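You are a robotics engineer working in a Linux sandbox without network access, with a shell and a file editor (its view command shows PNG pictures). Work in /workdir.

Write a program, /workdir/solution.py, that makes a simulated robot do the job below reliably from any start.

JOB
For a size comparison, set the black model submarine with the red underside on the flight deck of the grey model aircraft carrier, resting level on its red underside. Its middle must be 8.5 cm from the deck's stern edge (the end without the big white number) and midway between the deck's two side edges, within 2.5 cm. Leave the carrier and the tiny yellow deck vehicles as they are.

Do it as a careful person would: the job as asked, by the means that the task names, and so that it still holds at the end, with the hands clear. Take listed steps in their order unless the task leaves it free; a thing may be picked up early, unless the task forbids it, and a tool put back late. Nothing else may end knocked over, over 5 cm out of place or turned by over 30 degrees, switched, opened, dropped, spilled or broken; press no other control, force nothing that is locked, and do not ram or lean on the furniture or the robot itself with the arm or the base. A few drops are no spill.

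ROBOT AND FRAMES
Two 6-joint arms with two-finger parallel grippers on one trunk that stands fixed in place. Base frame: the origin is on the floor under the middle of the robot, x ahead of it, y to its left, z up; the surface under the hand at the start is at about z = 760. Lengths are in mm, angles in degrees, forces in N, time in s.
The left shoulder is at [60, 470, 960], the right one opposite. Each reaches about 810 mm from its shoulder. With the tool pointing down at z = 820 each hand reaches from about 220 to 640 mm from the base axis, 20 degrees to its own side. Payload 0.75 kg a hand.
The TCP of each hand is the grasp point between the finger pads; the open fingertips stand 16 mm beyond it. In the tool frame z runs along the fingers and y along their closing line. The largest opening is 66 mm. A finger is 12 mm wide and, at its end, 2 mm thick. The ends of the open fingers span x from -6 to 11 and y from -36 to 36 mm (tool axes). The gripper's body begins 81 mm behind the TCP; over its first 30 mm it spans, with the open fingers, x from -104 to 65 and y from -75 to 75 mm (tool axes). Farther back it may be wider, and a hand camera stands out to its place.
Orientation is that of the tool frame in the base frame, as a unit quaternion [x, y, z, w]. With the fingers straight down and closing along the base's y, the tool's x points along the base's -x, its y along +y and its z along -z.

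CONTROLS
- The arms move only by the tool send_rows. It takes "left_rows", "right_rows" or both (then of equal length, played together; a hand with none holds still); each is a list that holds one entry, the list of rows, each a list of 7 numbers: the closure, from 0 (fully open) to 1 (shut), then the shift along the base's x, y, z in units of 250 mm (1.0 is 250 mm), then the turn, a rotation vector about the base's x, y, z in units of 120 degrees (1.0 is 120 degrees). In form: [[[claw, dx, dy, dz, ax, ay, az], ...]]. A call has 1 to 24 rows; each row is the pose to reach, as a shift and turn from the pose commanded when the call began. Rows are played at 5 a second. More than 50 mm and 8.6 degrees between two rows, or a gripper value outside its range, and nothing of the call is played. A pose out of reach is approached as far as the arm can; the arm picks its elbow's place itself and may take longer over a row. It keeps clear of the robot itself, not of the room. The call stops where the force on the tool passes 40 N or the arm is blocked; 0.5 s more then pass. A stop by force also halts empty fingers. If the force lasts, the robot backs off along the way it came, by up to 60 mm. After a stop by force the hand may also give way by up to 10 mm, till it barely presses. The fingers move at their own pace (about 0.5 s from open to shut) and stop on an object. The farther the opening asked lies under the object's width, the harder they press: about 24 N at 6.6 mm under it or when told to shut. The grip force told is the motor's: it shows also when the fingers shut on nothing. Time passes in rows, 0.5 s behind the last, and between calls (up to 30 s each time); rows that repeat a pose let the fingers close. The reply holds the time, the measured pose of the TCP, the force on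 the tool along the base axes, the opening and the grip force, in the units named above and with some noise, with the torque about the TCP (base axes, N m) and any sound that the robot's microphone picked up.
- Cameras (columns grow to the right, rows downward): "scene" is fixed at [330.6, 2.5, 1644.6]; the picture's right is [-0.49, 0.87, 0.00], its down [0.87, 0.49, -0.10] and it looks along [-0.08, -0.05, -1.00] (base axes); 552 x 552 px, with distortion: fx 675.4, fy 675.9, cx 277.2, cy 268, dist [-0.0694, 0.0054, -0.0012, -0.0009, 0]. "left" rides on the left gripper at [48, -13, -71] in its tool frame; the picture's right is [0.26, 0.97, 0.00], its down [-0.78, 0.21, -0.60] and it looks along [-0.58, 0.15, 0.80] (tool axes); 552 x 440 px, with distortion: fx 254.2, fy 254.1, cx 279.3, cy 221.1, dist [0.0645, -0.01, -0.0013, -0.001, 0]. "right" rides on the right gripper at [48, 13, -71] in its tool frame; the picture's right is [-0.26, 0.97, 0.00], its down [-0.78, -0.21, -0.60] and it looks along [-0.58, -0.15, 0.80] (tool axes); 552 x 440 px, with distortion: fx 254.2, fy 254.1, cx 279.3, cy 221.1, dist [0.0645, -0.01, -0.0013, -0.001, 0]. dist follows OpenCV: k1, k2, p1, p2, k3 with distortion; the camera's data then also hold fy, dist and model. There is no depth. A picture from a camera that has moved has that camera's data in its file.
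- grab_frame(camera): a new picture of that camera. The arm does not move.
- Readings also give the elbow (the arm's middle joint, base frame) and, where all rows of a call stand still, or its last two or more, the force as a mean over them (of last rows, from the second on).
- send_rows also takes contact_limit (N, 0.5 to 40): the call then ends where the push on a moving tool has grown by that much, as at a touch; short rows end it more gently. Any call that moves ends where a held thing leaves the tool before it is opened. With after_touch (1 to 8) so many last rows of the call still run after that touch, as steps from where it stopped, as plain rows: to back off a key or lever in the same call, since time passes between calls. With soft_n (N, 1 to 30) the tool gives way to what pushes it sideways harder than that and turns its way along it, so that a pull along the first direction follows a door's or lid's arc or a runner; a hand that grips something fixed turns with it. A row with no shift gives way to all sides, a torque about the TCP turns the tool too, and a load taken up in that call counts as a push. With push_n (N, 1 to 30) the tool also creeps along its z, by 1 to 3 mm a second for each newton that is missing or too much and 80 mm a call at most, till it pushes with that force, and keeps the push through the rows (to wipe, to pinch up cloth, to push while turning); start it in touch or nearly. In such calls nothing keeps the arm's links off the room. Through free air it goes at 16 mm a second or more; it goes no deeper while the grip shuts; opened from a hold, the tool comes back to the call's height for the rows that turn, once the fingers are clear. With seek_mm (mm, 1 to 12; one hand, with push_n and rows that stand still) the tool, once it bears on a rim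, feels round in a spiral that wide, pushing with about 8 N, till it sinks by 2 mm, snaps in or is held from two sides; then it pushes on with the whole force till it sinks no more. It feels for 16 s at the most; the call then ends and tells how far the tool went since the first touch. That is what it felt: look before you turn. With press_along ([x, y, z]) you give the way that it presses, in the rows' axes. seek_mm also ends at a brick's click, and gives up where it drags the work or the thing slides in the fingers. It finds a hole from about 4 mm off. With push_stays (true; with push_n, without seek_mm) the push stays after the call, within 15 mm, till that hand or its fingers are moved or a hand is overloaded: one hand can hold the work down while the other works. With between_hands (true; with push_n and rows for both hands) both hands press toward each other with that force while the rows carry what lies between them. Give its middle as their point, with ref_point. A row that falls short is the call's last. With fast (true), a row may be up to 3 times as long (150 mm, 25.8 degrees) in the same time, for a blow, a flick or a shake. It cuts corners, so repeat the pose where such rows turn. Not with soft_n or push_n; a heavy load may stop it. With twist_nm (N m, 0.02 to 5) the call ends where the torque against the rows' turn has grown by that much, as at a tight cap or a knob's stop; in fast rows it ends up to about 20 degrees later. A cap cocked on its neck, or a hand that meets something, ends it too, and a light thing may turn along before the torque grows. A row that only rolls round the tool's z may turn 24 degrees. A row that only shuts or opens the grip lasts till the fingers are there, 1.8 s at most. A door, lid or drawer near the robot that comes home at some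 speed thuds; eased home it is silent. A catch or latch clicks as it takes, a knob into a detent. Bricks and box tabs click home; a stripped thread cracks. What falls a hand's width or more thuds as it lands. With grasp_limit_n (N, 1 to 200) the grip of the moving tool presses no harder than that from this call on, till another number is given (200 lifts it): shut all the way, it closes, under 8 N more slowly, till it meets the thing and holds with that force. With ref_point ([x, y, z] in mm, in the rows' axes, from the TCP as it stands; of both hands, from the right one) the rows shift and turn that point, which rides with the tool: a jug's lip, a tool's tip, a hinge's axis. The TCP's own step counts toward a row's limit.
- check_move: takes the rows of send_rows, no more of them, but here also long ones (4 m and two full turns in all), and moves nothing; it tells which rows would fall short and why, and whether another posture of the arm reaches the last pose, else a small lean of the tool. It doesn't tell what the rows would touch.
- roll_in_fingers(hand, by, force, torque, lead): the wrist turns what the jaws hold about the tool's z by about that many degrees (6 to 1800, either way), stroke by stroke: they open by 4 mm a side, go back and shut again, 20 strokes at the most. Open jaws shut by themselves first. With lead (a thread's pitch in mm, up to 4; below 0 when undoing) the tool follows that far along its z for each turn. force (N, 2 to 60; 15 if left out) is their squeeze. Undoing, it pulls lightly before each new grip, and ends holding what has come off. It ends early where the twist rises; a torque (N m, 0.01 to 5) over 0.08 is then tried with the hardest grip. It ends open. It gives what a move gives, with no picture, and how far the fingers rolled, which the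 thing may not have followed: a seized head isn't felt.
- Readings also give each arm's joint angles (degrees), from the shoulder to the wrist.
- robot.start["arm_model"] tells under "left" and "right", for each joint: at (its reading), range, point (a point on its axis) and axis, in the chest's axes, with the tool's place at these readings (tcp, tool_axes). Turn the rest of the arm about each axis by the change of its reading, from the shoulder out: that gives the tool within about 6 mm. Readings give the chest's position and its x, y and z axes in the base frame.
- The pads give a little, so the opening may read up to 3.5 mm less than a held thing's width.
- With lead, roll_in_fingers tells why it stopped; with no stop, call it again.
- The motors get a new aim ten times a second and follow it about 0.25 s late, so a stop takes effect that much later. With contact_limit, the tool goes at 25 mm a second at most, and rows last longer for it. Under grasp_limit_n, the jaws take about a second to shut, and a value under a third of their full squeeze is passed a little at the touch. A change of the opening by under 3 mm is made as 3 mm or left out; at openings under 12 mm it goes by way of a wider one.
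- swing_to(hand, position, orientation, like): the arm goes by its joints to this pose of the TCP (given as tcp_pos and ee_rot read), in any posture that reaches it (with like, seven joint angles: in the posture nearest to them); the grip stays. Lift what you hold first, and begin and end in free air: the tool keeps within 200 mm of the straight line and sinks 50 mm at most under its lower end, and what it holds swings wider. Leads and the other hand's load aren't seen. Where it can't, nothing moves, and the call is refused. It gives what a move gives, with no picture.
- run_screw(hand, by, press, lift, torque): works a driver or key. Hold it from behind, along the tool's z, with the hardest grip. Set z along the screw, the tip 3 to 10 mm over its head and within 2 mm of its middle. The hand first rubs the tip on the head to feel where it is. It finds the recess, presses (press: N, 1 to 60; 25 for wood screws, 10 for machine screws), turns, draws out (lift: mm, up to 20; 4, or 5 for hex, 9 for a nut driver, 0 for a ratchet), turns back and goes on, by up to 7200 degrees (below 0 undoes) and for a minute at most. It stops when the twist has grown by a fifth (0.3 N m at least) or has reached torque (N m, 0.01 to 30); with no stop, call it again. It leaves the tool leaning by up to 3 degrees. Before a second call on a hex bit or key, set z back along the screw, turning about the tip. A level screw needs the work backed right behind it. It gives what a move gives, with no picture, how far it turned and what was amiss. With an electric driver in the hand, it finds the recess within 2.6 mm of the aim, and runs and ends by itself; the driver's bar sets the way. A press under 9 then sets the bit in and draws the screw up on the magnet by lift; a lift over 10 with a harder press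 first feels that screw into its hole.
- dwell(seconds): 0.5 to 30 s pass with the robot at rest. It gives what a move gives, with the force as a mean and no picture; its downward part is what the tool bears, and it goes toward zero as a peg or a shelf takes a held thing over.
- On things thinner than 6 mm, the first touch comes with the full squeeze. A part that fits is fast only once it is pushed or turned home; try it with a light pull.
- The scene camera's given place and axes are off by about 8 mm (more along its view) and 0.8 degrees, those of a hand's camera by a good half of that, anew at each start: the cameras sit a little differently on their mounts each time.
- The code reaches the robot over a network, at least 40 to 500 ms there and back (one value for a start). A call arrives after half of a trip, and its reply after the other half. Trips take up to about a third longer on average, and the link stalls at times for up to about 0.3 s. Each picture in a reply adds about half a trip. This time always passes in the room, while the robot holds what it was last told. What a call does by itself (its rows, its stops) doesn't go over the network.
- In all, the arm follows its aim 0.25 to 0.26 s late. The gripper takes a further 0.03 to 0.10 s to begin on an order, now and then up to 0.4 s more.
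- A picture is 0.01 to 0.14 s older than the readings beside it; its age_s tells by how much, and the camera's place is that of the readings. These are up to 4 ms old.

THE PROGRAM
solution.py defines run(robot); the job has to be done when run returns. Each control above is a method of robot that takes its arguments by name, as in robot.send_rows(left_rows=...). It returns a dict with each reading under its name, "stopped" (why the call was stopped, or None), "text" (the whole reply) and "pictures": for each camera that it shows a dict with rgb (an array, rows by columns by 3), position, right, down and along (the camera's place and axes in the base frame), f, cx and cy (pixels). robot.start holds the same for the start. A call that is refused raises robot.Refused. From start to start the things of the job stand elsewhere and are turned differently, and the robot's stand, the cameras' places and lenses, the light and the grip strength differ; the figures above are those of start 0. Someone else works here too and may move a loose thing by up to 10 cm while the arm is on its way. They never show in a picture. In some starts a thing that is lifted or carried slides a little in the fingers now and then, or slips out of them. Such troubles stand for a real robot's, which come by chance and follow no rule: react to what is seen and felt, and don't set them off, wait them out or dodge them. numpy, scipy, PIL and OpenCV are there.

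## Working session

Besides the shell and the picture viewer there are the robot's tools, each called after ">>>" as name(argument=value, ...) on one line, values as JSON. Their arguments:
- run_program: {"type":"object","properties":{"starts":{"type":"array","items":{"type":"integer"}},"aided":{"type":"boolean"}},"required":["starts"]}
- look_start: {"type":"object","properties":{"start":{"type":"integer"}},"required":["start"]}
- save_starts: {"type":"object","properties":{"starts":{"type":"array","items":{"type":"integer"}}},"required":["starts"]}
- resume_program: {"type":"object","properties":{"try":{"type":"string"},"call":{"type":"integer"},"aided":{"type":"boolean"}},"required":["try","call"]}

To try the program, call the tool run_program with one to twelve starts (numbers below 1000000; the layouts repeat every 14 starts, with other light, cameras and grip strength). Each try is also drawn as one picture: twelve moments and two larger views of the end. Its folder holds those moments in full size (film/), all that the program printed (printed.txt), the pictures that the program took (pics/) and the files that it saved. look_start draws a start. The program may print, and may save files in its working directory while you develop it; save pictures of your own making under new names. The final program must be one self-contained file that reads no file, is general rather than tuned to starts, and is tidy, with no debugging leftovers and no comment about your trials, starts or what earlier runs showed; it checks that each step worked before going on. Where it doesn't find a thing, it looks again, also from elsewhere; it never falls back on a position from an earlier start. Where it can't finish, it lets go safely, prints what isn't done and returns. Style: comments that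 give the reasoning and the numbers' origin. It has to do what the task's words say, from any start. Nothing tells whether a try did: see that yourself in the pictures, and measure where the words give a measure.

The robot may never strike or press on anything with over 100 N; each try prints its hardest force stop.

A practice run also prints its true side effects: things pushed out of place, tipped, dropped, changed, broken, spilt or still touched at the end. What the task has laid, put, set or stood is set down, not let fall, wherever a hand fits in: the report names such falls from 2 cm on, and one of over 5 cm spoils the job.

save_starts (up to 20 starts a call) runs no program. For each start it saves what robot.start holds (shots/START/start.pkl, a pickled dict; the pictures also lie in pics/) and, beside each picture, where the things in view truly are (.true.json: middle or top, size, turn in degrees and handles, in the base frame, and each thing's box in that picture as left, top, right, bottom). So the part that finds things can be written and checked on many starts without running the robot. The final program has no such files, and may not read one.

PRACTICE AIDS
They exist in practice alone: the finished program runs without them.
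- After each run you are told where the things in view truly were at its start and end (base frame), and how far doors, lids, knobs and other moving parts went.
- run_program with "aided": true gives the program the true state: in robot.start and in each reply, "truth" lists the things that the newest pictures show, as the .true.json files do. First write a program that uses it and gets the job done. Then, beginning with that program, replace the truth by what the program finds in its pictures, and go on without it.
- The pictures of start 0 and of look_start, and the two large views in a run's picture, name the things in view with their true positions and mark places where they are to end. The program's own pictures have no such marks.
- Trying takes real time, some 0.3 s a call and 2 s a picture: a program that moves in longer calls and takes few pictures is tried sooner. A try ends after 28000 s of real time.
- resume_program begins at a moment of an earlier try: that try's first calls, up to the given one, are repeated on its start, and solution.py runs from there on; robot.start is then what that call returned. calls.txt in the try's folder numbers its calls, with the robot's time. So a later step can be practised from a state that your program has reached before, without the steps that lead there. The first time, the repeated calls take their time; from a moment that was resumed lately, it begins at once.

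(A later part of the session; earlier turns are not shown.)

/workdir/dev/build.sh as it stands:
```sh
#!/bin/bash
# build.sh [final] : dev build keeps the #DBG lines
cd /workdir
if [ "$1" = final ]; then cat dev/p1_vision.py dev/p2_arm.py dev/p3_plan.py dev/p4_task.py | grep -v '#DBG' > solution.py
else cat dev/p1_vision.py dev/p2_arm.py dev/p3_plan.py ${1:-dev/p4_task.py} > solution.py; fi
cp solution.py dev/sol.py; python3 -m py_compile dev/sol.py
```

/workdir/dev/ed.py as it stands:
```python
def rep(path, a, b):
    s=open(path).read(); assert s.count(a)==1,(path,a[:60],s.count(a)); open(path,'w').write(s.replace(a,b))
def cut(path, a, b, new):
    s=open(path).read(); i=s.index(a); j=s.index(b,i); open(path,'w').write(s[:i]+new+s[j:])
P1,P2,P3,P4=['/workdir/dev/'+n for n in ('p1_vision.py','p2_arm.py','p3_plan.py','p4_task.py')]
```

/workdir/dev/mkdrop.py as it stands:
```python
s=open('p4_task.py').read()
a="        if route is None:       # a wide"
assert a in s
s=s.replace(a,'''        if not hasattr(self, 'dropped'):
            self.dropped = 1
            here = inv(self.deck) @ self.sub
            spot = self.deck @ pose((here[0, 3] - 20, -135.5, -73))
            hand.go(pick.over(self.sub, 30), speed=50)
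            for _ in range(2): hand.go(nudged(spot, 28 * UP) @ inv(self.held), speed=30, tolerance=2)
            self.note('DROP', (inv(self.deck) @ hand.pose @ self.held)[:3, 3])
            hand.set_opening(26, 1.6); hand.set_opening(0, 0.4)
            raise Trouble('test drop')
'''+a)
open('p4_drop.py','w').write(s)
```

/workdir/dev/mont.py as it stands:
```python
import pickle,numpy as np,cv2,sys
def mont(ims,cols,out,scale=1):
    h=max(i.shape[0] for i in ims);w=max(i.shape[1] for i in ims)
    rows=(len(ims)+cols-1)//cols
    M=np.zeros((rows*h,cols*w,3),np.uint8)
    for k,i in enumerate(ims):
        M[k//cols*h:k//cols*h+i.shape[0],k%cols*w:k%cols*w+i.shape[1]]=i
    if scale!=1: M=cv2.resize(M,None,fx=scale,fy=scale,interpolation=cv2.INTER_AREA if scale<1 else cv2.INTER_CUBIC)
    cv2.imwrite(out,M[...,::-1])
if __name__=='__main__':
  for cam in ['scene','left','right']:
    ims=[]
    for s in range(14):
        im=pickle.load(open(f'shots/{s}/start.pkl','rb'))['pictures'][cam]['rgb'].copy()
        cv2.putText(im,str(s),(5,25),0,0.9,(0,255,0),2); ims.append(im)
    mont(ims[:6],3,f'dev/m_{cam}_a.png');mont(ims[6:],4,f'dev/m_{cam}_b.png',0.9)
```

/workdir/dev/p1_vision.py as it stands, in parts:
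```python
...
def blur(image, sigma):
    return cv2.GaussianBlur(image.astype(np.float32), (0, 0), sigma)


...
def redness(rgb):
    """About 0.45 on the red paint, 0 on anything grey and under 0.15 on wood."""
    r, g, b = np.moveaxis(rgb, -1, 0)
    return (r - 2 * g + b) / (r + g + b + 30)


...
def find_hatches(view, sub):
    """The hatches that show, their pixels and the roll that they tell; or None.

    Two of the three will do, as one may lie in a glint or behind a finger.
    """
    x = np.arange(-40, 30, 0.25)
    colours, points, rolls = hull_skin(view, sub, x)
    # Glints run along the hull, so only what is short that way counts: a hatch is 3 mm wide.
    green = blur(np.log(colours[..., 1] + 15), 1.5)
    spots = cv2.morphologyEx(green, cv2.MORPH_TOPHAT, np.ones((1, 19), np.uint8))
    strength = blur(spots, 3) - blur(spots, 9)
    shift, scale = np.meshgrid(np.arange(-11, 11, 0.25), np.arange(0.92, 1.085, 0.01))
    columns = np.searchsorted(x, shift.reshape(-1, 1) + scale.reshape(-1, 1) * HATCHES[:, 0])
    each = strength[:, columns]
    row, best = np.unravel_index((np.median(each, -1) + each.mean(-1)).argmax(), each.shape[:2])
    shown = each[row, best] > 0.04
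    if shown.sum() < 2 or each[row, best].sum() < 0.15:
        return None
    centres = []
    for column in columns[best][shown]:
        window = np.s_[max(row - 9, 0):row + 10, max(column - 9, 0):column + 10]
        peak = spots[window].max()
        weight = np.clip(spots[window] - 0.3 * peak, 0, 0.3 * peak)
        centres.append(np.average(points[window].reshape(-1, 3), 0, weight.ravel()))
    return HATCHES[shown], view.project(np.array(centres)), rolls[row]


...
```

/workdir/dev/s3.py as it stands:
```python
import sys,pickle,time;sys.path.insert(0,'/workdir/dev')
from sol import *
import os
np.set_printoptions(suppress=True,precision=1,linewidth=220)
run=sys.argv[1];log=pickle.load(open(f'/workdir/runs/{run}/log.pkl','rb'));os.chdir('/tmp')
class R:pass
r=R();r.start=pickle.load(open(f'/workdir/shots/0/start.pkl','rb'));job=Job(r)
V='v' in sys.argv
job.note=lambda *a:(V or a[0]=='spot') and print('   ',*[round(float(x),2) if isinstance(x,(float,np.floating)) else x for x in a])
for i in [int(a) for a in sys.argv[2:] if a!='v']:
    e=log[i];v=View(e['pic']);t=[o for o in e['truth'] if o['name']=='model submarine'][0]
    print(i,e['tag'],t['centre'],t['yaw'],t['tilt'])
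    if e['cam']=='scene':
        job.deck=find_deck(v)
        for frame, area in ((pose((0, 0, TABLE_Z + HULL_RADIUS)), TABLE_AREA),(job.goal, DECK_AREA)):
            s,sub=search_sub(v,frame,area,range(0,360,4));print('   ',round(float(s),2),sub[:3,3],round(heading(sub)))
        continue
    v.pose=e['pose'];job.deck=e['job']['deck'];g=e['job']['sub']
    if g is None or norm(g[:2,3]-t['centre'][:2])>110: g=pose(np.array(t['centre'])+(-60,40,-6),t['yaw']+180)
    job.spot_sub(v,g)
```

```bash
cd /workdir/dev; cat > e20.py <<'EOF'
from ed import *
rep(P1, '''    strength = blur(spots, 3) - blur(spots, 9)
''', '''    strength = (blur(spots, 3) - blur(spots, 9)) * (blur(redness(colours), 6) < 0.2)
''')
rep(P1, '''    Two of the three will do, as one may lie in a glint or behind a finger.
''', '''    Two of the three will do, as one may lie in a glint or behind a finger.  Light marks on the
    red underside are no hatches.
''')
EOF
python3 e20.py; cd ..; dev/build.sh; export OMP_NUM_THREADS=1; python3 dev/s3.py 022_start135 v 52 53 60 | cut -c1-170; python3 dev/s3.py 019_start59 22 23 27| cut -c1-170;  python3 dev/s3.py 018_start50 15 19 | cut -c1-170
```

```text
52 left 785 [477.0, -13.0, 857.0] 90.0 42
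       fit 0.68 0 [455.9 -12.9 848.7] -90.27 0.42 -> [463.9 -12.8 849.7] -91.45 -28.94
       fit 0.66 0 [459.5 -17.  848.7] -90.27 0.0 -> [463.5 -13.1 850.3] -91.53 -27.85
       fit 0.68 0 [456.4  -2.4 848.7] -90.27 0.0 -> [463.9 -12.8 849.7] -91.51 -28.37
       fit 0.68 0 [459.5 -17.  848.7] -90.27 50.0 -> [463.9 -12.8 849.6] -91.33 -28.87
       fit 0.63 2 [459.5 -17.  848.7] -90.27 -50.0 -> [461.2  12.5 853.8] -89.92 -43.99
       fit 0.79 2 [459.5 -17.  848.7] 89.73 50.0 -> [462.2 -14.4 851.8] 89.26 44.36
       fit 0.78 0 [459.5 -17.  848.7] 89.73 -50.0 -> [462.3 -19.1 851.7] 90.5 -50.0
    spot 0.79 2 [462.2 -14.4 851.8] [89.3 -0.6 44.4] moved [ 6.3 -1.5  3.1]
53 left 794 [479.0, -13.0, 856.0] 90.0 50
       fit 0.55 0 [455.9 -12.9 848.7] -90.27 0.42 -> [453.8 -11.1 853.6] -90.71 0.36
       fit 0.55 0 [456.4 -24.5 848.7] -90.27 0.0 -> [453.8 -13.1 854.1] -90.74 -0.04
       fit 0.55 0 [459.4  -6.9 848.7] -90.27 0.0 -> [453.9  -8.7 850.5] -90.45 -0.14
       fit 0.66 2 [456.4 -24.5 848.7] -90.27 50.0 -> [453.8 -13.8 850.8] -90.59 69.8
       fit 0.79 5 [456.4 -24.5 848.7] -90.27 -50.0 -> [465.4 -12.5 848.6] -90.15 -48.83
       fit 0.68 4 [456.4 -24.5 848.7] 89.73 50.0 -> [465.4  -9.2 848.5] 89.42 49.58
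       fit 0.66 2 [456.4 -24.5 848.7] 89.73 -50.0 -> [453.7 -14.2 854.5] 89.05 -73.19
    spot 0.79 5 [465.4 -12.5 848.6] [-90.2  -0.5 -48.8] moved [ 9.5  0.4 -0.2]
60 left 889 [479.0, -13.0, 856.0] 90.0 50
       fit 0.37 0 [419.  27. 850.] -90.0 0.0 -> [418.5  12.1 856.9] -93.04 0.0
       fit 0.66 0 [458.   -2.1 849.6] -94.0 0.0 -> [453.4 -12.9 842.3] -90.77 0.01
       fit 0.67 0 [460.    9.  849.6] -98.0 0.0 -> [453.4 -12.8 842.2] -91.25 0.0
       fit 0.68 0 [458.   -2.1 849.6] -94.0 50.0 -> [451.9 -12.3 846. ] -90.49 49.8
       fit 0.7 2 [458.   -2.1 849.6] -94.0 -50.0 -> [459.3 -10.5 858.7] -90.87 -54.31
       fit 0.83 2 [458.   -2.1 849.6] 86.0 50.0 -> [458.7 -21.8 857.9] 89.54 56.03
       fit 0.82 0 [458.   -2.1 849.6] 86.0 -50.0 -> [458.3 -20.2 858.7] 90.02 -50.0
    spot 0.83 2 [458.7 -21.8 857.9] [89.5  0.1 56. ] moved [ 39.7 -48.8   7.9]
22 left 230 [349.0, 88.0, 774.0] 96.0 50
    spot 0.8 5 [344.7  90.  768.4] [-83.9   0.2 -46.9] moved [-19.2  47.9  -0.5]
23 left 245 [349.0, 88.0, 774.0] 96.0 50
    spot 0.93 5 [343.8  90.  765.6] [-83.7   1.  -48.4] moved [-0.7 -0.3 -2.2]
27 left 279 [349.0, 88.0, 774.0] 96.0 50
    spot 0.77 5 [344.   89.5 769.4] [-83.7   0.8 -48.5] moved [ 0.  -0.2  0.1]
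15 left 180 [254.0, 250.0, 775.0] 133.0 41
    spot 0.99 3 [246.4 251.1 763.9] [-47.4  -0.2  38.1] moved [ 1.5 -5.5 -4.5]
19 left 203 [254.0, 250.0, 775.0] 133.0 41
    spot 0.94 3 [246.4 252.5 766.5] [-47.1  -0.   42.8] moved [-0.1  0.2  0.5]
```

```bash
cd /workdir/dev; python3 mkdrop.py; cd ..; dev/build.sh dev/p4_drop.py; python3 -c "import ast;ast.parse(open('solution.py').read())"; grep -n "test drop" solution.py
```

```text
1386:            raise Trouble('test drop')
```

>>> run_program(starts=[126,129,130,131,135,137], aided=true)

```text
start 126: the program ran to its end; ended at 1888 s after 602 calls; force stops 0; side effects: none; picture: runs/023_start126/film.png
truly, at the start (base frame, mm): model submarine middle [299.0, -15.0, 777.0], turned 90.0 degrees; aft flight deck top [462.0, -15.0, 842.0], turned 90.0 degrees; tiny crash crane middle [477.0, -188.0, 852.0], turned 90.0 degrees; tiny tow tractor middle [461.0, -238.0, 847.0], turned 90.0 degrees; model aircraft carrier middle [464.0, -204.0, 856.0], turned 90.0 degrees; tiny tow tractor middle [478.0, -244.0, 847.0], turned 90.0 degrees; sprue stub middle [480.0, -252.0, 844.0], turned 90.0 degrees; wooden display base middle [449.0, -219.0, 775.0], turned 90.0 degrees; aircraft sprue middle [576.0, -256.0, 778.0], turned 90.0 degrees; tiny folded-wing radar plane middle [595.0, -203.0, 772.0], turned 90.0 degrees; sanding stick middle [569.0, -252.0, 761.0], turned 90.0 degrees; sprue stub middle [592.0, -165.0, 762.0], turned 90.0 degrees; history plaque middle [524.0, -361.0, 786.0], turned 90.0 degrees; sprue stub middle [599.0, -124.0, 762.0], turned 90.0 degrees; tiny narrow delta jet middle [603.0, -236.0, 769.0], turned 90.0 degrees; tiny short-winged fighter middle [602.0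, -274.0, 768.0], turned 90.0 degrees
truly, at the end (base frame, mm): model submarine middle [285.0, 4.0, 767.0], turned 94.0 degrees; aft flight deck top [462.0, -15.0, 842.0], turned 90.0 degrees; turntable platter middle [410.0, -715.0, 810.0], turned to -0.0 degrees (shut 0.0, open 360.0); display turntable middle [434.0, -715.0, 775.0], turned 90.0 degrees; sprue stub middle [472.0, -282.0, 848.0], turned 90.0 degrees; tiny fire truck middle [474.0, -272.0, 849.0], turned 90.0 degrees; dial middle [580.0, 410.0, 808.0], turned to 0.0 degrees (shut 0.0, open 355.0); history plaque middle [524.0, -361.0, 786.0], turned 90.0 degrees; sprue stub middle [480.0, -252.0, 844.0], turned 90.0 degrees; tiny tow tractor middle [478.0, -244.0, 847.0], turned 90.0 degrees; kitchen timer middle [580.0, 410.0, 777.0], turned 90.0 degrees
truly, parts that move: dial turns from 0 (shut) to 355 (open) degrees: 0 at the start, 0 to 0 on the way, 0 at the end; booklet cover turns from 0 (shut) to 180 (open) degrees: -0 at the start, -0 to -0 on the way, -0 at the end; turntable platter turns from 0 (shut) to 360 (open) degrees: -0 at the start, -0 to -0 on the way, -0 at the end
Not yet done: test drop.
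Not yet done: the submarine does not stay in one place.
Not yet done: the submarine does not stay in one place.
Not yet done: the submarine does not stay in one place.
Not yet done: the submarine does not stay in one place.
Not yet done: the submarine does not stay in one place.
Not yet done: the submarine does not stay in one place.
Not done: the submarine does not stay in one place.

start 129: the program ran to its end; ended at 1284 s after 475 calls; force stops 0; side effects: none; picture: runs/023_start129/film.png
truly, at the start (base frame, mm): model submarine middle [346.0, 49.0, 777.0], turned 90.0 degrees; aft flight deck top [512.0, 35.0, 842.0], turned 90.0 degrees; tiny tow tractor middle [511.0, -188.0, 847.0], turned 90.0 degrees; model aircraft carrier middle [514.0, -154.0, 856.0], turned 90.0 degrees; tiny crash crane middle [527.0, -138.0, 852.0], turned 90.0 degrees; tiny tow tractor middle [528.0, -194.0, 847.0], turned 90.0 degrees; tiny fire truck middle [524.0, -222.0, 849.0], turned 90.0 degrees; sprue stub middle [530.0, -202.0, 844.0], turned 90.0 degrees; sprue stub middle [522.0, -232.0, 848.0], turned 90.0 degrees; wooden display base middle [499.0, -169.0, 775.0], turned 90.0 degrees; ship nameplate middle [584.0, -157.0, 786.0], turned 90.0 degrees; plain light sprue rod middle [621.0, 109.0, 764.0], turned 90.0 degrees; thick dark runner with an end pin middle [619.0, 62.0, 765.0], turned 90.0 degrees; light runner with three pins middle [632.0, 95.0, 765.0], turned 90.0 degrees; tiny wide-winged bomber middle [602.0, -170.0, 788.0], turned 90.0 degrees
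truly, at the end (base frame, mm): model submarine middle [314.0, 67.0, 767.0], turned 90.0 degrees; aft flight deck top [512.0, 35.0, 842.0], turned 90.0 degrees; turntable platter middle [460.0, -665.0, 810.0], turned to -0.0 degrees (shut 0.0, open 360.0); display turntable middle [484.0, -665.0, 775.0], turned 90.0 degrees; turntable switch middle [563.0, -675.0, 795.0], slid to 0.0 (shut 0.0, open 10.0); dial middle [630.0, 460.0, 808.0], turned to 0.0 degrees (shut 0.0, open 355.0); mixer cup middle [425.0, -895.0, 821.0], turned to -0.0 degrees (shut 0.0, open 360.0)
truly, parts that move: dial turns from 0 (shut) to 355 (open) degrees: 0 at the start, 0 to 0 on the way, 0 at the end; turntable platter turns from 0 (shut) to 360 (open) degrees: -0 at the start, -0 to -0 on the way, -0 at the end; booklet cover turns from 0 (shut) to 180 (open) degrees: -0 at the start, -0 to -0 on the way, -0 at the end; turntable switch slides from 0 (shut) to 10 (open) mm: 0 at the start, 0 to 0 on the way, 0 at the end; mixer cup turns from 0 (shut) to 360 (open) degrees: -0 at the start, -0 to -0 on the way, -0 at the end
Not yet done: test drop.
Not yet done: no hand can take the submarine where it lies.
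Not yet done: the submarine is not between the fingers.
Not yet done: the submarine is not seen.
Not yet done: the submarine is not seen.
Not yet done: the submarine is not between the fingers.
Not yet done: the submarine is not between the fingers.
Not done: the submarine is not between the fingers.

start 130: the program ran to its end; ended at 308 s after 68 calls; force stops 0; side effects: none; picture: runs/023_start130/film.png
truly, at the start (base frame, mm): model submarine middle [300.0, 157.0, 777.0], turned 135.0 degrees; aft flight deck top [373.0, 351.0, 842.0], turned 135.0 degrees; tiny crash crane middle [506.0, 239.0, 852.0], turned 135.0 degrees; model aircraft carrier middle [508.0, 219.0, 856.0], turned 135.0 degrees; tiny tow tractor middle [530.0, 193.0, 847.0], turned 135.0 degrees; thick dark runner with an end pin middle [429.0, 447.0, 765.0], turned 135.0 degrees; plain light sprue rod middle [397.0, 481.0, 764.0], turned 135.0 degrees; short dark pinned offcut middle [451.0, 416.0, 764.0], turned 135.0 degrees; light runner with three pins middle [415.0, 479.0, 765.0], turned 135.0 degrees; tiny tow tractor middle [546.0, 200.0, 847.0], turned 135.0 degrees; dark T-shaped runner middle [449.0, 441.0, 765.0], turned 135.0 degrees; tiny fire truck middle [563.0, 178.0, 849.0], turned 135.0 degrees; very thin light sprue rod middle [445.0, 454.0, 764.0], turned 135.0 degrees; long light runner with a short branch middle [440.0, 468.0, 765.0], turned 135.0 degrees; sprue stub middle [568.0, 170.0, 848.0], turned 135.0 degrees; wooden display base middle [508.0, 199.0, 775.0], turned 135.0 degrees
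truly, at the end (base frame, mm): model submarine middle [325.0, 213.0, 777.0], turned 135.0 degrees; aft flight deck top [373.0, 351.0, 842.0], turned 135.0 degrees; plain light sprue rod middle [397.0, 481.0, 764.0], turned 135.0 degrees; light runner with three pins middle [415.0, 479.0, 765.0], turned 135.0 degrees; booklet cover middle [436.0, 534.0, 763.0], turned to -0.0 degrees (shut 0.0, open 180.0); instruction booklet middle [436.0, 534.0, 761.0], turned 134.0 degrees; stubby thick light offcut middle [440.0, 493.0, 765.0], turned 135.0 degrees; thin dark sprue rod middle [437.0, 487.0, 764.0], turned 138.0 degrees; long light runner with a short branch middle [440.0, 468.0, 765.0], turned 135.0 degrees; thick dark runner with an end pin middle [429.0, 447.0, 765.0], turned 135.0 degrees; long light runner with a long branch middle [452.0, 471.0, 765.0], turned 135.0 degrees; thin dark sprue rod middle [455.0, 476.0, 764.0], turned 135.0 degrees; very thin light sprue rod middle [445.0, 454.0, 764.0], turned 135.0 degrees; dark T-shaped runner middle [449.0, 441.0, 765.0], turned 135.0 degrees; short light pinned offcut middle [460.0, 459.0, 764.0], turned 135.0 degrees; short dark pinned offcut middle [451.0, 416.0, 764.0], turned 135.0 degrees
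truly, parts that move: booklet cover turns from 0 (shut) to 180 (open) degrees: -0 at the start, -0 to -0 on the way, -0 at the end
Not yet done: test drop.
Not yet done: the left camera does not see both deck and fingertips.
Not yet done: the left camera does not see both deck and fingertips.
Not yet done: the left camera does not see both deck and fingertips.
Not yet done: the left camera does not see both deck and fingertips.
Not yet done: the left camera does not see both deck and fingertips.
Not yet done: the left camera does not see both deck and fingertips.
Not done: the left camera does not see both deck and fingertips.

start 131: the program ran to its end; ended at 409 s after 193 calls; force stops 0; side effects: none; picture: runs/023_start131/film.png
truly, at the start (base frame, mm): model submarine middle [387.0, -15.0, 777.0], turned 90.0 degrees; aft flight deck top [562.0, -15.0, 842.0], turned 90.0 degrees; tiny tow tractor middle [561.0, -238.0, 847.0], turned 90.0 degrees; model aircraft carrier middle [564.0, -204.0, 856.0], turned 90.0 degrees; tiny crash crane middle [577.0, -188.0, 852.0], turned 90.0 degrees; tiny tow tractor middle [578.0, -244.0, 847.0], turned 90.0 degrees; tiny fire truck middle [574.0, -272.0, 849.0], turned 90.0 degrees; sprue stub middle [572.0, -281.0, 848.0], turned 90.0 degrees; wooden display base middle [550.0, -219.0, 775.0], turned 90.0 degrees; plain light sprue rod middle [671.0, 60.0, 764.0], turned 90.0 degrees; light runner with three pins middle [682.0, 45.0, 765.0], turned 90.0 degrees; thick dark runner with an end pin middle [669.0, 13.0, 765.0], turned 90.0 degrees; dial middle [680.0, 410.0, 808.0], turned to 0.0 degrees (shut 0.0, open 355.0); long light runner with a short branch middle [692.0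, 20.0, 765.0], turned 90.0 degrees; dark T-shaped runner middle [679.0, -5.0, 765.0], turned 90.0 degrees; thin dark sprue rod middle [703.0, 36.0, 764.0], turned 93.0 degrees
truly, at the end (base frame, mm): model submarine middle [568.0, -12.0, 859.0], turned 111.0 degrees; aft flight deck top [562.0, -15.0, 842.0], turned 90.0 degrees; turntable platter middle [510.0, -715.0, 810.0], turned to -0.0 degrees (shut 0.0, open 360.0); display turntable middle [534.0, -715.0, 775.0], turned 90.0 degrees
truly, parts that move: dial turns from 0 (shut) to 355 (open) degrees: 0 at the start, 0 to 0 on the way, 0 at the end; turntable platter turns from 0 (shut) to 360 (open) degrees: -0 at the start, -0 to -0 on the way, -0 at the end; booklet cover turns from 0 (shut) to 180 (open) degrees: -0 at the start, -0 to -0 on the way, -0 at the end
Not yet done: test drop.
Not yet done: no hand can take the submarine where it lies.
Done: the submarine rests on the aft flight deck.

start 135: the program ran to its end; ended at 398 s after 172 calls; force stops 0; side effects: none; picture: runs/023_start135/film.png
truly, at the start (base frame, mm): model submarine middle [302.0, -21.0, 777.0], turned 90.0 degrees; aft flight deck top [462.0, -15.0, 842.0], turned 90.0 degrees; tiny crash crane middle [477.0, -188.0, 852.0], turned 90.0 degrees; model aircraft carrier middle [464.0, -204.0, 856.0], turned 90.0 degrees; tiny tow tractor middle [461.0, -238.0, 847.0], turned 90.0 degrees; tiny tow tractor middle [478.0, -244.0, 847.0], turned 90.0 degrees; tiny fire truck middle [474.0, -272.0, 849.0], turned 90.0 degrees; wooden display base middle [449.0, -219.0, 775.0], turned 90.0 degrees; tiny swept-wing attack jet middle [555.0, -278.0, 786.0], turned 89.0 degrees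; aircraft sprue middle [576.0, -256.0, 778.0], turned 90.0 degrees; tiny folded-wing radar plane middle [595.0, -203.0, 772.0], turned 90.0 degrees; tiny mid-size delta jet middle [555.0, -309.0, 786.0], turned 90.0 degrees; sanding stick middle [569.0, -252.0, 761.0], turned 90.0 degrees; plain dark runner middle [577.0, -249.0, 765.0], turned 90.0 degrees; dark T-shaped runner middle [579.0, -5.0, 765.0], turned 90.0 degrees; thick dark runner with an end pin middle [569.0, 12.0, 765.0], turned 90.0 degrees
truly, at the end (base frame, mm): model submarine middle [467.0, -19.0, 859.0], turned 90.0 degrees; aft flight deck top [462.0, -15.0, 842.0], turned 90.0 degrees; turntable platter middle [410.0, -715.0, 810.0], turned to -0.0 degrees (shut 0.0, open 360.0); display turntable middle [434.0, -715.0, 775.0], turned 90.0 degrees; turntable switch middle [513.0, -725.0, 795.0], slid to 0.0 (shut 0.0, open 10.0); tiny fire truck middle [474.0, -272.0, 849.0], turned 90.0 degrees; dial middle [580.0, 410.0, 808.0], turned to 0.0 degrees (shut 0.0, open 355.0); history plaque middle [524.0, -361.0, 786.0], turned 90.0 degrees; masking tape middle [600.0, 550.0, 772.0], turned 90.0 degrees; kitchen timer middle [580.0, 410.0, 777.0], turned 90.0 degrees
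truly, parts that move: turntable switch slides from 0 (shut) to 10 (open) mm: 0 at the start, 0 to 0 on the way, 0 at the end; dial turns from 0 (shut) to 355 (open) degrees: 0 at the start, 0 to 0 on the way, 0 at the end; booklet cover turns from 0 (shut) to 180 (open) degrees: -0 at the start, -0 to -0 on the way, -0 at the end; turntable platter turns from 0 (shut) to 360 (open) degrees: -0 at the start, -0 to -0 on the way, -0 at the end
Not yet done: test drop.
Done: the submarine rests on the aft flight deck.

start 137: the program ran to its end; ended at 380 s after 163 calls; force stops 0; side effects: none; picture: runs/023_start137/film.png
truly, at the start (base frame, mm): model submarine middle [336.0, -32.0, 777.0], turned 90.0 degrees; aft flight deck top [512.0, 35.0, 842.0], turned 90.0 degrees; tiny tow tractor middle [511.0, -188.0, 847.0], turned 90.0 degrees; tiny crash crane middle [527.0, -138.0, 852.0], turned 90.0 degrees; tiny tow tractor middle [528.0, -194.0, 847.0], turned 90.0 degrees; model aircraft carrier middle [514.0, -154.0, 856.0], turned 90.0 degrees; tiny fire truck middle [524.0, -222.0, 849.0], turned 90.0 degrees; sprue stub middle [530.0, -202.0, 844.0], turned 90.0 degrees; sprue stub middle [522.0, -232.0, 848.0], turned 90.0 degrees; wooden display base middle [499.0, -169.0, 775.0], turned 90.0 degrees; ship nameplate middle [584.0, -157.0, 786.0], turned 90.0 degrees; dark runner with a middle pin middle [613.0, -145.0, 765.0], turned 90.0 degrees; aircraft sprue middle [626.0, -206.0, 778.0], turned 90.0 degrees; sanding stick middle [619.0, -202.0, 761.0], turned 90.0 degrees; tiny folded-wing radar plane middle [645.0, -153.0, 772.0], turned 90.0 degrees; tiny forklift middle [632.0, -86.0, 765.0], turned 90.0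 degrees
truly, at the end (base frame, mm): model submarine middle [512.0, 36.0, 859.0], turned 89.0 degrees; aft flight deck top [512.0, 35.0, 842.0], turned 90.0 degrees; turntable platter middle [460.0, -665.0, 810.0], turned to -0.0 degrees (shut 0.0, open 360.0); display turntable middle [484.0, -665.0, 775.0], turned 90.0 degrees; turntable switch middle [563.0, -675.0, 795.0], slid to 0.0 (shut 0.0, open 10.0); mixer cup middle [425.0, -895.0, 821.0], turned to -0.0 degrees (shut 0.0, open 360.0)
truly, parts that move: turntable platter turns from 0 (shut) to 360 (open) degrees: -0 at the start, -0 to -0 on the way, -0 at the end; booklet cover turns from 0 (shut) to 180 (open) degrees: -0 at the start, -0 to -0 on the way, -0 at the end; turntable switch slides from 0 (shut) to 10 (open) mm: 0 at the start, 0 to 0 on the way, 0 at the end; mixer cup turns from 0 (shut) to 360 (open) degrees: -0 at the start, -0 to -0 on the way, -0 at the end
Not yet done: test drop.
solution.py:108: RuntimeWarning: invalid value encountered in divide
  return v / np.linalg.norm(v, axis=-1, keepdims=True)
Done: the submarine rests on the aft flight deck.
```

```bash
cd /workdir; cut -c1-190 runs/023_start130/notes.txt | grep -v "   miss\|relaxed\|   fit" | tail -70
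```

```text
 61.3    go left [301.0 155.0 890.0] miss [ 1.2 -4.1 -0.8 -0.2 -0.2 -0.1] None [ 2.3 -1.8  6.7] [51.5 20.2 95.9  3.1 73.4  1.5] 40.3
 62.5 PIC 5 left [([300.0, 157.0, 777.0], 135.0, 0), ([373.0, 351.0, 842.0], 135.0, None)]
 62.5 spot 0.99 3 [298.5 159.0 768.7] [-44.2  -0.0  -0.8] moved [0.1 0.8 0.4]
 65.0    go left [301.0 156.0 835.0] miss [ 2.2 -2.4 -0.5 -0.0 -0.4 -0.0] None [ 2.9 -1.8  5.0] [51.7 25.6 99.3  3.3 64.8  1.2] 40.3
 66.2 PIC 6 left [([300.0, 157.0, 777.0], 135.0, 0), ([373.0, 351.0, 842.0], 135.0, None)]
 66.2 spot 0.97 3 [298.8 159.2 769.0] [-44.2   0.3  -0.6] moved [0.3 0.2 0.3]
 68.6    go left [302.0 156.0 805.0] miss [ 0.9  1.5 -0.1  0.1 -0.2  0.1] None [ 1.8 -2.7  4.9] [51.8 29.4 99.7  3.4 60.3  1.2] 40.3
 69.8 PIC 7 left [([300.0, 157.0, 777.0], 135.0, 0), ([373.0, 351.0, 842.0], 135.0, None)]
 69.8 spot 0.96 3 [298.9 159.3 768.6] [-44.3   0.4   0.3] moved [ 0.0  0.1 -0.4]
 75.2    lower 6.75 left 0.2 sent 5.39 lead [-0.2  1.0  0.4 -0.2  0.0 -0.0]
 77.6 PIC 8 left [([300.0, 157.0, 777.0], 135.0, 0), ([373.0, 351.0, 842.0], 135.0, None)]
 77.6 spot 0.97 3 [298.9 159.6 768.9] [-44.2   0.3   0.2] moved [0.1 0.3 0.3]
 82.2 push 0.04 height -0.29 drift [ 1.4 -0.9 -0.2] [ 0.3  0.8 -0.1]
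 84.5    opening 0 17.7 6.2 None
 86.0    opening 0 17.4 14.7 None
 87.2 PIC 9 left [([299.0, 157.0, 777.0], 134.0, 1), ([373.0, 351.0, 842.0], 135.0, None)]
 87.2 held 0.9 3 17.4 [298.5 159.5 768.6] [-44.9   0.5  -0.6] moved [-0.0  0.3 -0.4 -0.8  0.4 -0.8]
 87.2 GRIP wanted 0 got -0.63 in tool [ 3.5  0.2 11.9] jump [ 0.5 -0.5  0.3]
 87.2 PIC 10 scene [([299.0, 157.0, 777.0], 134.0, 1), ([373.0, 351.0, 842.0], 135.0, None)]
 87.2 carrier (0.83, 41423) [-1.2  0.9  0.0  0.0  0.0  0.1]
 87.2 route [[90.0, -193.0, -40.0], [4.0, -155.0, -40.0], [4.0, -155.0, 50.0], [4.0, 0.0, 50.0], [4.0, 0.0, 50.0]]
 90.7    go left [301.0 157.0 810.0] miss [-0.9  2.1 -0.2  0.4  0.3 -0.3] None [-0.5  2.4 -9.8] [51.9 28.8 99.6  3.1 60.5  1.0] 17.4
 94.2    go left [328.0 210.0 806.0] miss [ 1.2  1.5 -1.0  0.3 -0.2  0.3] None [ 10.1 -11.7  -6.1] [ 44.4  25.8 105.8   1.7  57.6  -5.3] 17.4
 95.7    go left [328.0 210.0 806.0] miss [ 1.3 -1.1  0.2  0.0 -0.2 -0.1] None [ 0.7 -1.4  4.8] [ 44.2  25.9 106.1   1.4  57.4  -4.8] 17.4
 97.2    go left [328.0 210.0 806.0] miss [-0.6 -0.9  0.4 -0.3 -0.0 -0.2] None [-8.6  9.9  4.1] [ 44.2  26.2 105.6   1.1  57.8  -4.6] 17.4
 97.2 DROP [  66.1 -134.4  -45.4]
100.3    opening 26 26.4 0.0 None
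102.0    opening 0 0.0 17.7 None
102.0 TROUBLE test drop
103.1 PIC 11 left [([325.0, 213.0, 777.0], 135.0, 0), ([373.0, 351.0, 842.0], 135.0, None)]
106.1    go left [329.0 209.0 967.0] miss [-3.4  3.7 -0.3  0.2  0.4  0.0] None [-0.4  0.6 -8.8] [44.5 12.6 91.6  1.1 84.9 -4.5] 0.0
109.2    opening 30.0 30.2 0.0 None
115.5    go left [ 300.0  560.0 1080.0] miss [ 2.0  0.4 -4.4  0.2  0.2 -0.2] None [10.8  1.8  3.1] [-20.8 -19.7 105.2   1.9  93.8 -26.1] 30.2
115.5 PIC 12 scene [([325.0, 213.0, 777.0], 135.0, 0), ([373.0, 351.0, 842.0], 135.0, None)]
115.5 scene deck [367.7 350.3 842.0] -43.88 sub 0.79 [324.0 210.0 769.0] -44.0
115.5 scene deck [367.7 350.3 842.0] -43.88 sub 0.69 [329.9 204.0 769.0] -43.88
115.5 PLAN sweep left turn 0 pitch 20 along 0 lean 20 open 0 depth 0.0
147.5    opening 40 40.3 0.1 None
147.5 TROUBLE the left camera does not see both deck and fingertips
147.5 PIC 13 scene [([325.0, 213.0, 777.0], 135.0, 0), ([373.0, 351.0, 842.0], 135.0, None)]
147.5 scene deck [368.0 350.1 842.0] -43.52 sub 0.78 [324.0 210.0 769.0] -44.0
147.5 scene deck [368.0 350.1 842.0] -43.52 sub 0.67 [329.6 204.8 769.0] -43.52
147.5 PLAN sweep left turn 0 pitch 20 along 0 lean 20 open 0 depth 0.0
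179.4    opening 40 40.3 0.2 None
179.4 TROUBLE the left camera does not see both deck and fingertips
179.4 PIC 14 scene [([325.0, 213.0, 777.0], 135.0, 0), ([373.0, 351.0, 842.0], 135.0, None)]
179.4 scene deck [367.9 350.1 842.0] -43.51 sub 0.78 [324.0 208.0 769.0] -44.0
179.4 scene deck [367.9 350.1 842.0] -43.51 sub 0.67 [331.1 203.4 769.0] -43.51
179.4 PLAN sweep left turn 0 pitch 20 along 0 lean 20 open 0 depth 0.0
211.4    opening 40 40.3 0.1 None
211.4 TROUBLE the left camera does not see both deck and fingertips
211.4 PIC 15 scene [([325.0, 213.0, 777.0], 135.0, 0), ([373.0, 351.0, 842.0], 135.0, None)]
211.4 scene deck [368.0 350.1 842.0] -43.52 sub 0.79 [324.0 210.0 769.0] -44.0
211.4 scene deck [368.0 350.1 842.0] -43.52 sub 0.68 [331.2 203.3 769.0] -43.52
211.4 PLAN sweep left turn 0 pitch 20 along 0 lean 20 open 0 depth 0.0
243.3    opening 40 40.3 0.1 None
243.3 TROUBLE the left camera does not see both deck and fingertips
243.3 PIC 16 scene [([325.0, 213.0, 777.0], 135.0, 0), ([373.0, 351.0, 842.0], 135.0, None)]
243.3 scene deck [367.8 350.2 842.0] -43.88 sub 0.78 [324.0 210.0 769.0] -44.0
243.3 scene deck [367.8 350.2 842.0] -43.88 sub 0.68 [329.9 203.9 769.0] -43.88
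243.3 PLAN sweep left turn 0 pitch 20 along 0 lean 20 open 0 depth 0.0
275.3    opening 40 40.3 0.0 None
275.3 TROUBLE the left camera does not see both deck and fingertips
275.3 PIC 17 scene [([325.0, 213.0, 777.0], 135.0, 0), ([373.0, 351.0, 842.0], 135.0, None)]
275.3 scene deck [367.9 350.1 842.0] -43.52 sub 0.79 [324.0 208.0 769.0] -44.0
275.3 scene deck [367.9 350.1 842.0] -43.52 sub 0.68 [331.1 203.4 769.0] -43.52
275.3 PLAN sweep left turn 0 pitch 20 along 0 lean 20 open 0 depth 0.0
307.2    opening 40 40.3 0.2 None
307.2 TROUBLE the left camera does not see both deck and fingertips
307.2 PIC 18 scene [([325.0, 213.0, 777.0], 135.0, 0), ([373.0, 351.0, 842.0], 135.0, None)]
```

```bash
cd /workdir; cut -c1-170 runs/023_start126/notes.txt | grep -v "   miss\|relaxed\|   fit\|   go\|offsets" | sed -n '/DROP/,$p' | head -70
```

```text
103.6 DROP [ -15.8 -135.4  -44.4]
107.7    opening 26 25.2 0.0 None
109.6    opening 0 0.0 14.4 None
109.6 TROUBLE test drop
110.8 PIC 11 left [([330.0, 6.0, 777.0], 90.0, 1), ([462.0, -15.0, 842.0], 90.0, None)]
117.1    opening 30.0 29.9 0.1 None
130.1 PIC 12 scene [([330.0, 6.0, 777.0], 90.0, 1), ([462.0, -15.0, 842.0], 90.0, None)]
130.1 scene deck [470.2  -2.9 842.0] -89.93 sub 0.69 [338.0  16.0 769.0] -88.0
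130.1 scene deck [470.2  -2.9 842.0] -89.93 sub 0.45 [338.3   9.3 769.0] -89.93
130.1 PLAN sweep left turn 0 pitch 10 along 0 lean 20 open 0 depth 0.0
162.8    opening 40 40.3 0.0 None
179.7 PIC 13 left [([330.0, 6.0, 777.0], 90.0, 1), ([462.0, -15.0, 842.0], 90.0, None)]
179.7 survey 206.0 (0.9, 30941) shift [-2.6 -1.7  0.0] [-5.1 -5.8 -4.1 -0.1  1.2 -0.7]
184.4 PIC 14 left [([330.0, 6.0, 777.0], 90.0, 1), ([462.0, -15.0, 842.0], 90.0, None)]
184.4 survey 126.0 (0.94, 23679) shift [-2.6 -1.7 -0.3] [ 0.5 -0.1 -0.3  0.7 -0.1  0.3]
188.6 PIC 15 left [([330.0, 6.0, 777.0], 90.0, 1), ([462.0, -15.0, 842.0], 90.0, None)]
188.6 survey 60 (0.97, 14944) shift [-2.6 -1.7 -0.1] [-1.2 -0.2  1.2  0.1 -0.5 -0.3]
199.0    opening 1 0.0 3.5 None
210.6    lower 24.55 left 9.65 sent 33.09 lead [-0.1  1.1 -0.5 -0.1 -0.1 -0.1]
211.8 groove [ 5.1 -7.4 -7.0]
213.0 PIC 16 left [([330.0, 6.0, 777.0], 90.0, 1), ([462.0, -15.0, 842.0], 90.0, None)]
227.2    lower 24.04 left -0.89 sent 26.02 lead [-0.2  0.9 -0.2 -0.1 -0.4  0.2]
228.4 groove [ 1.2  3.5 -0.1]
229.6 PIC 17 left [([303.0, 5.0, 767.0], 92.0, 110), ([462.0, -15.0, 842.0], 90.0, None)]
237.2    opening 40 40.0 0.1 None
237.2 PLAN left turn 0 pitch 30 along 4 lean 0 open 40 depth 6.5 -> 0 [ -19.0 -163.0  -73.0] 0.0
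241.7    opening 40 40.0 0.0 None
246.7 PIC 18 left [([285.0, 4.0, 767.0], 94.0, 110), ([462.0, -15.0, 842.0], 90.0, None)]
246.7 spot 0.79 0 [296.0   9.5 769.6] [-85.7  -0.1  68.5] moved [-11.3  -2.8   0.6]
257.0 PIC 19 left [([285.0, 4.0, 767.0], 94.0, 110), ([462.0, -15.0, 842.0], 90.0, None)]
257.0 spot 0.85 2 [294.9   9.1 771.4] [-85.7  -0.5  70.6] moved [-55.2 -64.3 -79.5]
257.0 PLAN left turn 0 pitch 30 along 4 lean -5 open 40 depth 6.1 -> 0 [ -15.9 -175.4  -70.5] 0.0
265.2    opening 40 40.0 0.1 None
268.8 PIC 20 left [([285.0, 4.0, 767.0], 94.0, 110), ([462.0, -15.0, 842.0], 90.0, None)]
268.8 spot 0.8 0 [295.8   9.4 770.7] [-85.6   0.5  -0.0] moved [ 0.9  0.3 -0.7]
279.1 PIC 21 left [([285.0, 4.0, 767.0], 94.0, 110), ([462.0, -15.0, 842.0], 90.0, None)]
279.1 spot 0.85 2 [294.7   8.7 771.5] [-85.8  -0.4 -72.5] moved [-55.4 -64.7 -79.5]
279.1 PLAN left turn 0 pitch 30 along 4 lean -5 open 40 depth 6.1 -> 0 [ -15.5 -175.7  -70.5] 0.0
287.4    opening 40 40.0 0.1 None
291.0 PIC 22 left [([285.0, 4.0, 767.0], 94.0, 110), ([462.0, -15.0, 842.0], 90.0, None)]
291.0 spot 0.78 0 [295.9   9.5 770.5] [-85.5   0.6   0.0] moved [ 1.2  0.8 -1.0]
301.1 PIC 23 left [([285.0, 4.0, 767.0], 94.0, 110), ([462.0, -15.0, 842.0], 90.0, None)]
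301.1 spot 0.7 4 [295.8  -0.9 770.3] [ 94.6   0.3 -75.0] moved [-54.3 -74.2 -80.7]
301.1 PLAN left turn 180 pitch 30 along 4 lean 5 open 40 depth 6.1 -> 0 [  -6.0 -174.5  -71.7] 180.0
327.7    opening 40 40.0 0.1 None
341.2 PIC 24 left [([285.0, 4.0, 767.0], 94.0, 110), ([462.0, -15.0, 842.0], 90.0, None)]
341.2 survey 206.03 (0.82, 52486) shift [-2.9 -1.8  0.4] [ -6.8   3.5 -12.6   1.6   0.9  -0.2]
347.6 PIC 25 left [([285.0, 4.0, 767.0], 94.0, 110), ([462.0, -15.0, 842.0], 90.0, None)]
347.6 survey 126.03 (0.77, 51734) shift None [2.8 0.8 3.0 0.5 0.0 0.5]
352.8 PIC 26 left [([285.0, 4.0, 767.0], 94.0, 110), ([462.0, -15.0, 842.0], 90.0, None)]
352.8 survey 166.03 (0.8, 51131) shift [-3.0 -1.7  1.0] [ 0.3  0.4 -1.4  0.4 -0.1  0.1]
352.8 PLAN left turn 180 pitch 30 along 4 lean 0 open 40 depth 6.5 -> 0 [  -6.0 -174.5  -71.7] 180.0
371.4    opening 40 40.0 0.1 None
387.3 PIC 27 left [([285.0, 4.0, 767.0], 94.0, 110), ([462.0, -15.0, 842.0], 90.0, None)]
387.3 spot 0.45 4 [287.8 -12.1 772.1] [ 94.5  -0.3 -28.4] moved [-9.4 -5.1  0.8]
396.4    opening 40 40.0 0.0 None
400.6 PIC 28 left [([285.0, 4.0, 767.0], 94.0, 110), ([462.0, -15.0, 842.0], 90.0, None)]
400.6 survey 205.01 (0.89, 31034) shift [-2.7 -1.7  0.2] [-8.8 -2.5 -1.5 -0.7  0.8 -1.5]
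405.2 PIC 29 left [([285.0, 4.0, 767.0], 94.0, 110), ([462.0, -15.0, 842.0], 90.0, None)]
405.2 survey 125.01 (0.89, 26352) shift [-2.7 -1.7  0.0] [ 0.0 -0.1  0.4 -0.1 -0.4  0.0]
409.3 PIC 30 left [([285.0, 4.0, 767.0], 94.0, 110), ([462.0, -15.0, 842.0], 90.0, None)]
409.3 survey 60 (0.97, 17508) shift [-2.7 -1.7  0.1] [-0.2  1.4 -1.3 -1.0  0.1  0.1]
417.5 PIC 31 left [([285.0, 4.0, 767.0], 94.0, 110), ([462.0, -15.0, 842.0], 90.0, None)]
417.5 spot 0.86 2 [297.8   8.4 771.1] [-85.4  -0.2  70.4] moved [-52.7 -63.0 -79.2]
417.5 PLAN left turn 0 pitch 30 along 4 lean 0 open 40 depth 6.5 -> 0 [ -17.3 -173.0  -70.2] 0.0
426.5    opening 40 40.0 0.1 None
430.4 PIC 32 left [([285.0, 4.0, 767.0], 94.0, 110), ([462.0, -15.0, 842.0], 90.0, None)]
430.4 spot 0.45 4 [286.3  -3.1 768.0] [ 94.4  -0.1 -22.0] moved [-11.5 -11.5  -3.1]
441.3 PIC 33 left [([285.0, 4.0, 767.0], 94.0, 110), ([462.0, -15.0, 842.0], 90.0, None)]
441.3 spot 0.86 2 [297.8   8.5 771.3] [-85.4  -0.4  71.4] moved [-52.6 -62.8 -79.0]
```

```bash
cd /workdir; for s in 129 131 135 137; do echo == $s; cut -c1-150 runs/023_start$s/notes.txt | grep "DROP\|PLAN\|groove\|TROUBLE\|GRIP\|result\|PIC.*left" | sed -n '/DROP/,$p' | sed 's/, (\[[0-9.]*, [-0-9.]*, 842.*//' | awk '{k=$0; sub(/^ *[0-9.]+ PIC [0-9]+/,"",k); if(k!=p) print; p=k}' | head -24; done
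```

```text
== 129
 94.8 DROP [ -30.3 -135.0  -45.2]
 99.3 TROUBLE test drop
100.4 PIC 11 left [([380.0, 68.0, 777.0], 90.0, 2)
116.7 PLAN sweep left turn 0 pitch 10 along 0 lean 20 open 0 depth 0.0
163.0 PIC 13 left [([380.0, 68.0, 777.0], 90.0, 2)
193.1 groove [ 6.0 -6.9 -6.9]
194.1 PIC 16 left [([380.0, 68.0, 777.0], 90.0, 2)
205.9 groove [-2.2  0.4 -0.2]
206.9 PIC 17 left [([353.0, 67.0, 767.0], 92.0, 110)
212.9 PLAN left turn 0 pitch 35 along 4 lean 0 open 40 depth 6.5 -> 0 [ -32.1 -163.0  -73.0] 0.0
222.8 PIC 18 left [([341.0, 67.0, 767.0], 94.0, 110)
222.8 PLAN left turn 0 pitch 35 along 4 lean 0 open 40 depth 6.5 -> 0 [ -31.5 -178.6  -81.3] 0.0
233.2 PIC 19 left [([341.0, 67.0, 767.0], 94.0, 110)
243.1 TROUBLE no hand can take the submarine where it lies
274.2 PIC 21 left [([341.0, 67.0, 767.0], 94.0, 110)
288.3 PLAN left turn 0 pitch 30 along 4 lean 0 open 40 depth 6.5 -> 0 [ -28.0 -164.5  -73.0] 0.0
316.9 PIC 23 left [([341.0, 67.0, 767.0], 94.0, 110)
325.1 PLAN left turn 0 pitch 30 along -8 lean 0 open 40 depth 6.5 -> 0 [ -28.0 -164.5  -73.0] 0.0
336.7 PIC 26 left [([341.0, 67.0, 767.0], 94.0, 110)
346.8 PLAN left turn 0 pitch 35 along 4 lean 0 open 40 depth 6.5 -> 0 [ -29.7 -167.7  -72.3] 0.0
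358.7 PIC 28 left [([341.0, 67.0, 767.0], 94.0, 110)
416.0 PIC 33 left [([332.0, 66.0, 768.0], 94.0, 108)
416.0 GRIP wanted 0 got -73.88 in tool [-4.2  0.4  5.8] jump [0.3 0.5 0.1]
419.8 PIC 34 left [([332.0, 66.0, 767.0], 94.0, 110)
== 131
 99.5 DROP [ -19.0 -135.7  -45.6]
104.3 TROUBLE test drop
105.3 PIC 11 left [([430.0, 6.0, 777.0], 90.0, 2)
121.5 PLAN sweep left turn 0 pitch 20 along 0 lean 20 open 0 depth 0.0
153.9 PIC 13 left [([430.0, 6.0, 777.0], 90.0, 2)
183.0 groove [-0.7 -6.0 -4.6]
184.1 PIC 16 left [([365.0, -37.0, 777.0], 111.0, 9)
198.9 groove [-1.5 -0.5 -0.2]
199.9 PIC 17 left [([365.0, -37.0, 777.0], 111.0, 9)
206.1 PLAN left turn 0 pitch 45 along -20 lean 0 open 40 depth 6.5 -> 0 [ -17.1 -163.0  -73.0] 20.0
218.3 PIC 18 left [([365.0, -37.0, 777.0], 111.0, 9)
218.3 TROUBLE no hand can take the submarine where it lies
249.5 PIC 19 left [([365.0, -37.0, 777.0], 111.0, 9)
261.0 PLAN left turn 0 pitch 45 along -20 lean -10 open 40 depth 4.2 -> 0 [  23.8 -200.8  -73.0] 20.0
290.7 PIC 21 left [([365.0, -37.0, 777.0], 111.0, 9)
299.8 PLAN left turn 0 pitch 45 along -20 lean -10 open 40 depth 4.2 -> 0 [  23.8 -200.8  -73.0] 20.0
316.7 PIC 24 left [([365.0, -37.0, 777.0], 111.0, 9)
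350.9 PIC 29 left [([365.0, -37.0, 778.0], 111.0, 6)
350.9 GRIP wanted -10 got -7.92 in tool [ 5.3  0.2 19.2] jump [ 1.6 -0.5 -0.2]
355.1 PIC 31 left [([367.0, -32.0, 792.0], 111.0, 6)
358.9 PIC 32 left [([414.0, -12.0, 802.0], 90.0, 4)
363.4 PIC 33 left [([413.0, -14.0, 886.0], 90.0, 4)
368.8 PIC 34 left [([564.0, -9.0, 887.0], 111.0, 4)
372.7 PIC 36 left [([566.0, -13.0, 886.0], 111.0, 2)
== 135
114.1 DROP [ -12.1 -136.7  -45.2]
120.0 TROUBLE test drop
121.3 PIC 11 left [([327.0, 0.0, 777.0], 90.0, 0)
140.8 PLAN sweep left turn 0 pitch 10 along 0 lean 20 open 0 depth 0.0
190.5 PIC 13 left [([327.0, 0.0, 777.0], 90.0, 0)
223.4 groove [ 1.0 -4.9 -3.9]
224.7 PIC 16 left [([327.0, 0.0, 777.0], 90.0, 0)
240.4 groove [-1.2 -0.2 -0.0]
241.7 PIC 17 left [([307.0, 0.0, 777.0], 89.0, 16)
249.0 PLAN left turn 0 pitch 30 along 4 lean -5 open 40 depth 6.1 -> 0 [ -11.6 -163.0  -73.0] -0.0
259.9 PIC 18 left [([295.0, -1.0, 774.0], 90.0, 50)
320.4 PIC 23 left [([308.0, -1.0, 778.0], 91.0, 2)
320.4 GRIP wanted -5 got 1.74 in tool [-7.9  0.1  5.5] jump [ 2.0  0.6 -0.2]
325.8 PIC 25 left [([310.0, -2.0, 798.0], 91.0, 0)
329.6 PIC 26 left [([308.0, -13.0, 798.0], 90.0, 5)
334.8 PIC 27 left [([313.0, -16.0, 887.0], 90.0, 5)
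340.8 PIC 28 left [([465.0, -10.0, 888.0], 90.0, 5)
345.9 PIC 30 left [([465.0, -15.0, 886.0], 89.0, 1)
355.8 PIC 31 left [([464.0, -16.0, 875.0], 90.0, 1)
371.1 PIC 32 left [([467.0, -19.0, 859.0], 90.0, 1)
381.0 result [5.3 2.7 0.1] 2.05
== 137
102.1 DROP [  48.1 -135.1  -45.2]
106.9 TROUBLE test drop
108.0 PIC 11 left [([379.0, -10.0, 777.0], 90.0, 1)
126.2 PLAN left turn 0 pitch 10 along 16 lean 15 open 28 depth 4.0 -> 15 [  47.1 -135.4  -73.0] 0.0
169.5 PIC 13 left [([379.0, -10.0, 777.0], 90.0, 1)
178.4 PLAN left turn 0 pitch 10 along 16 lean 15 open 28 depth 4.0 -> 15 [  47.1 -135.4  -73.0] 0.0
199.9 PIC 16 left [([379.0, -10.0, 777.0], 90.0, 1)
231.7 PIC 19 left [([364.0, 36.0, 774.0], 93.0, 50)
254.0 PLAN left turn 0 pitch 30 along 4 lean 0 open 40 depth 6.5 -> 0 [   5.4 -157.0  -69.0] 0.0
261.9 PIC 22 left [([364.0, 36.0, 774.0], 93.0, 50)
320.8 PIC 27 left [([350.0, 35.0, 778.0], 92.0, 6)
320.8 GRIP wanted 0 got -6.71 in tool [-5.9  0.2  8.0] jump [ 0.8 -0.3 -0.2]
325.4 PIC 29 left [([350.0, 31.0, 796.0], 92.0, 4)
328.8 PIC 30 left [([358.0, 34.0, 800.0], 90.0, 5)
333.4 PIC 31 left [([363.0, 32.0, 887.0], 89.0, 4)
338.8 PIC 32 left [([513.0, 34.0, 880.0], 90.0, 5)
342.8 PIC 34 left [([513.0, 36.0, 883.0], 89.0, 2)
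346.7 PIC 35 left [([512.0, 37.0, 868.0], 89.0, 2)
357.9 PIC 36 left [([512.0, 36.0, 859.0], 89.0, 1)
365.1 result [ 0.3 -1.9 -1.9] 1.02
```

```bash
cd /workdir; cat dev/showlog.py | head -30; python3 dev/showlog.py runs/023_start126/log.pkl 2 16 17 18 19
```

```text
import sys,pickle,cv2;sys.path.insert(0,'/workdir/dev')
from mont import mont
L=pickle.load(open(sys.argv[1],'rb'));ims=[]
sel=sys.argv[3:] 
for i,e in enumerate(L):
    if sel and str(i) not in sel: continue
    im=e['pic']['rgb'].copy();cv2.putText(im,f"{i} {e['tag']}",(5,20),0,0.6,(0,255,0),2);ims.append(im)
mont(ims,int(sys.argv[2]),'/workdir/dev/t.png')
```

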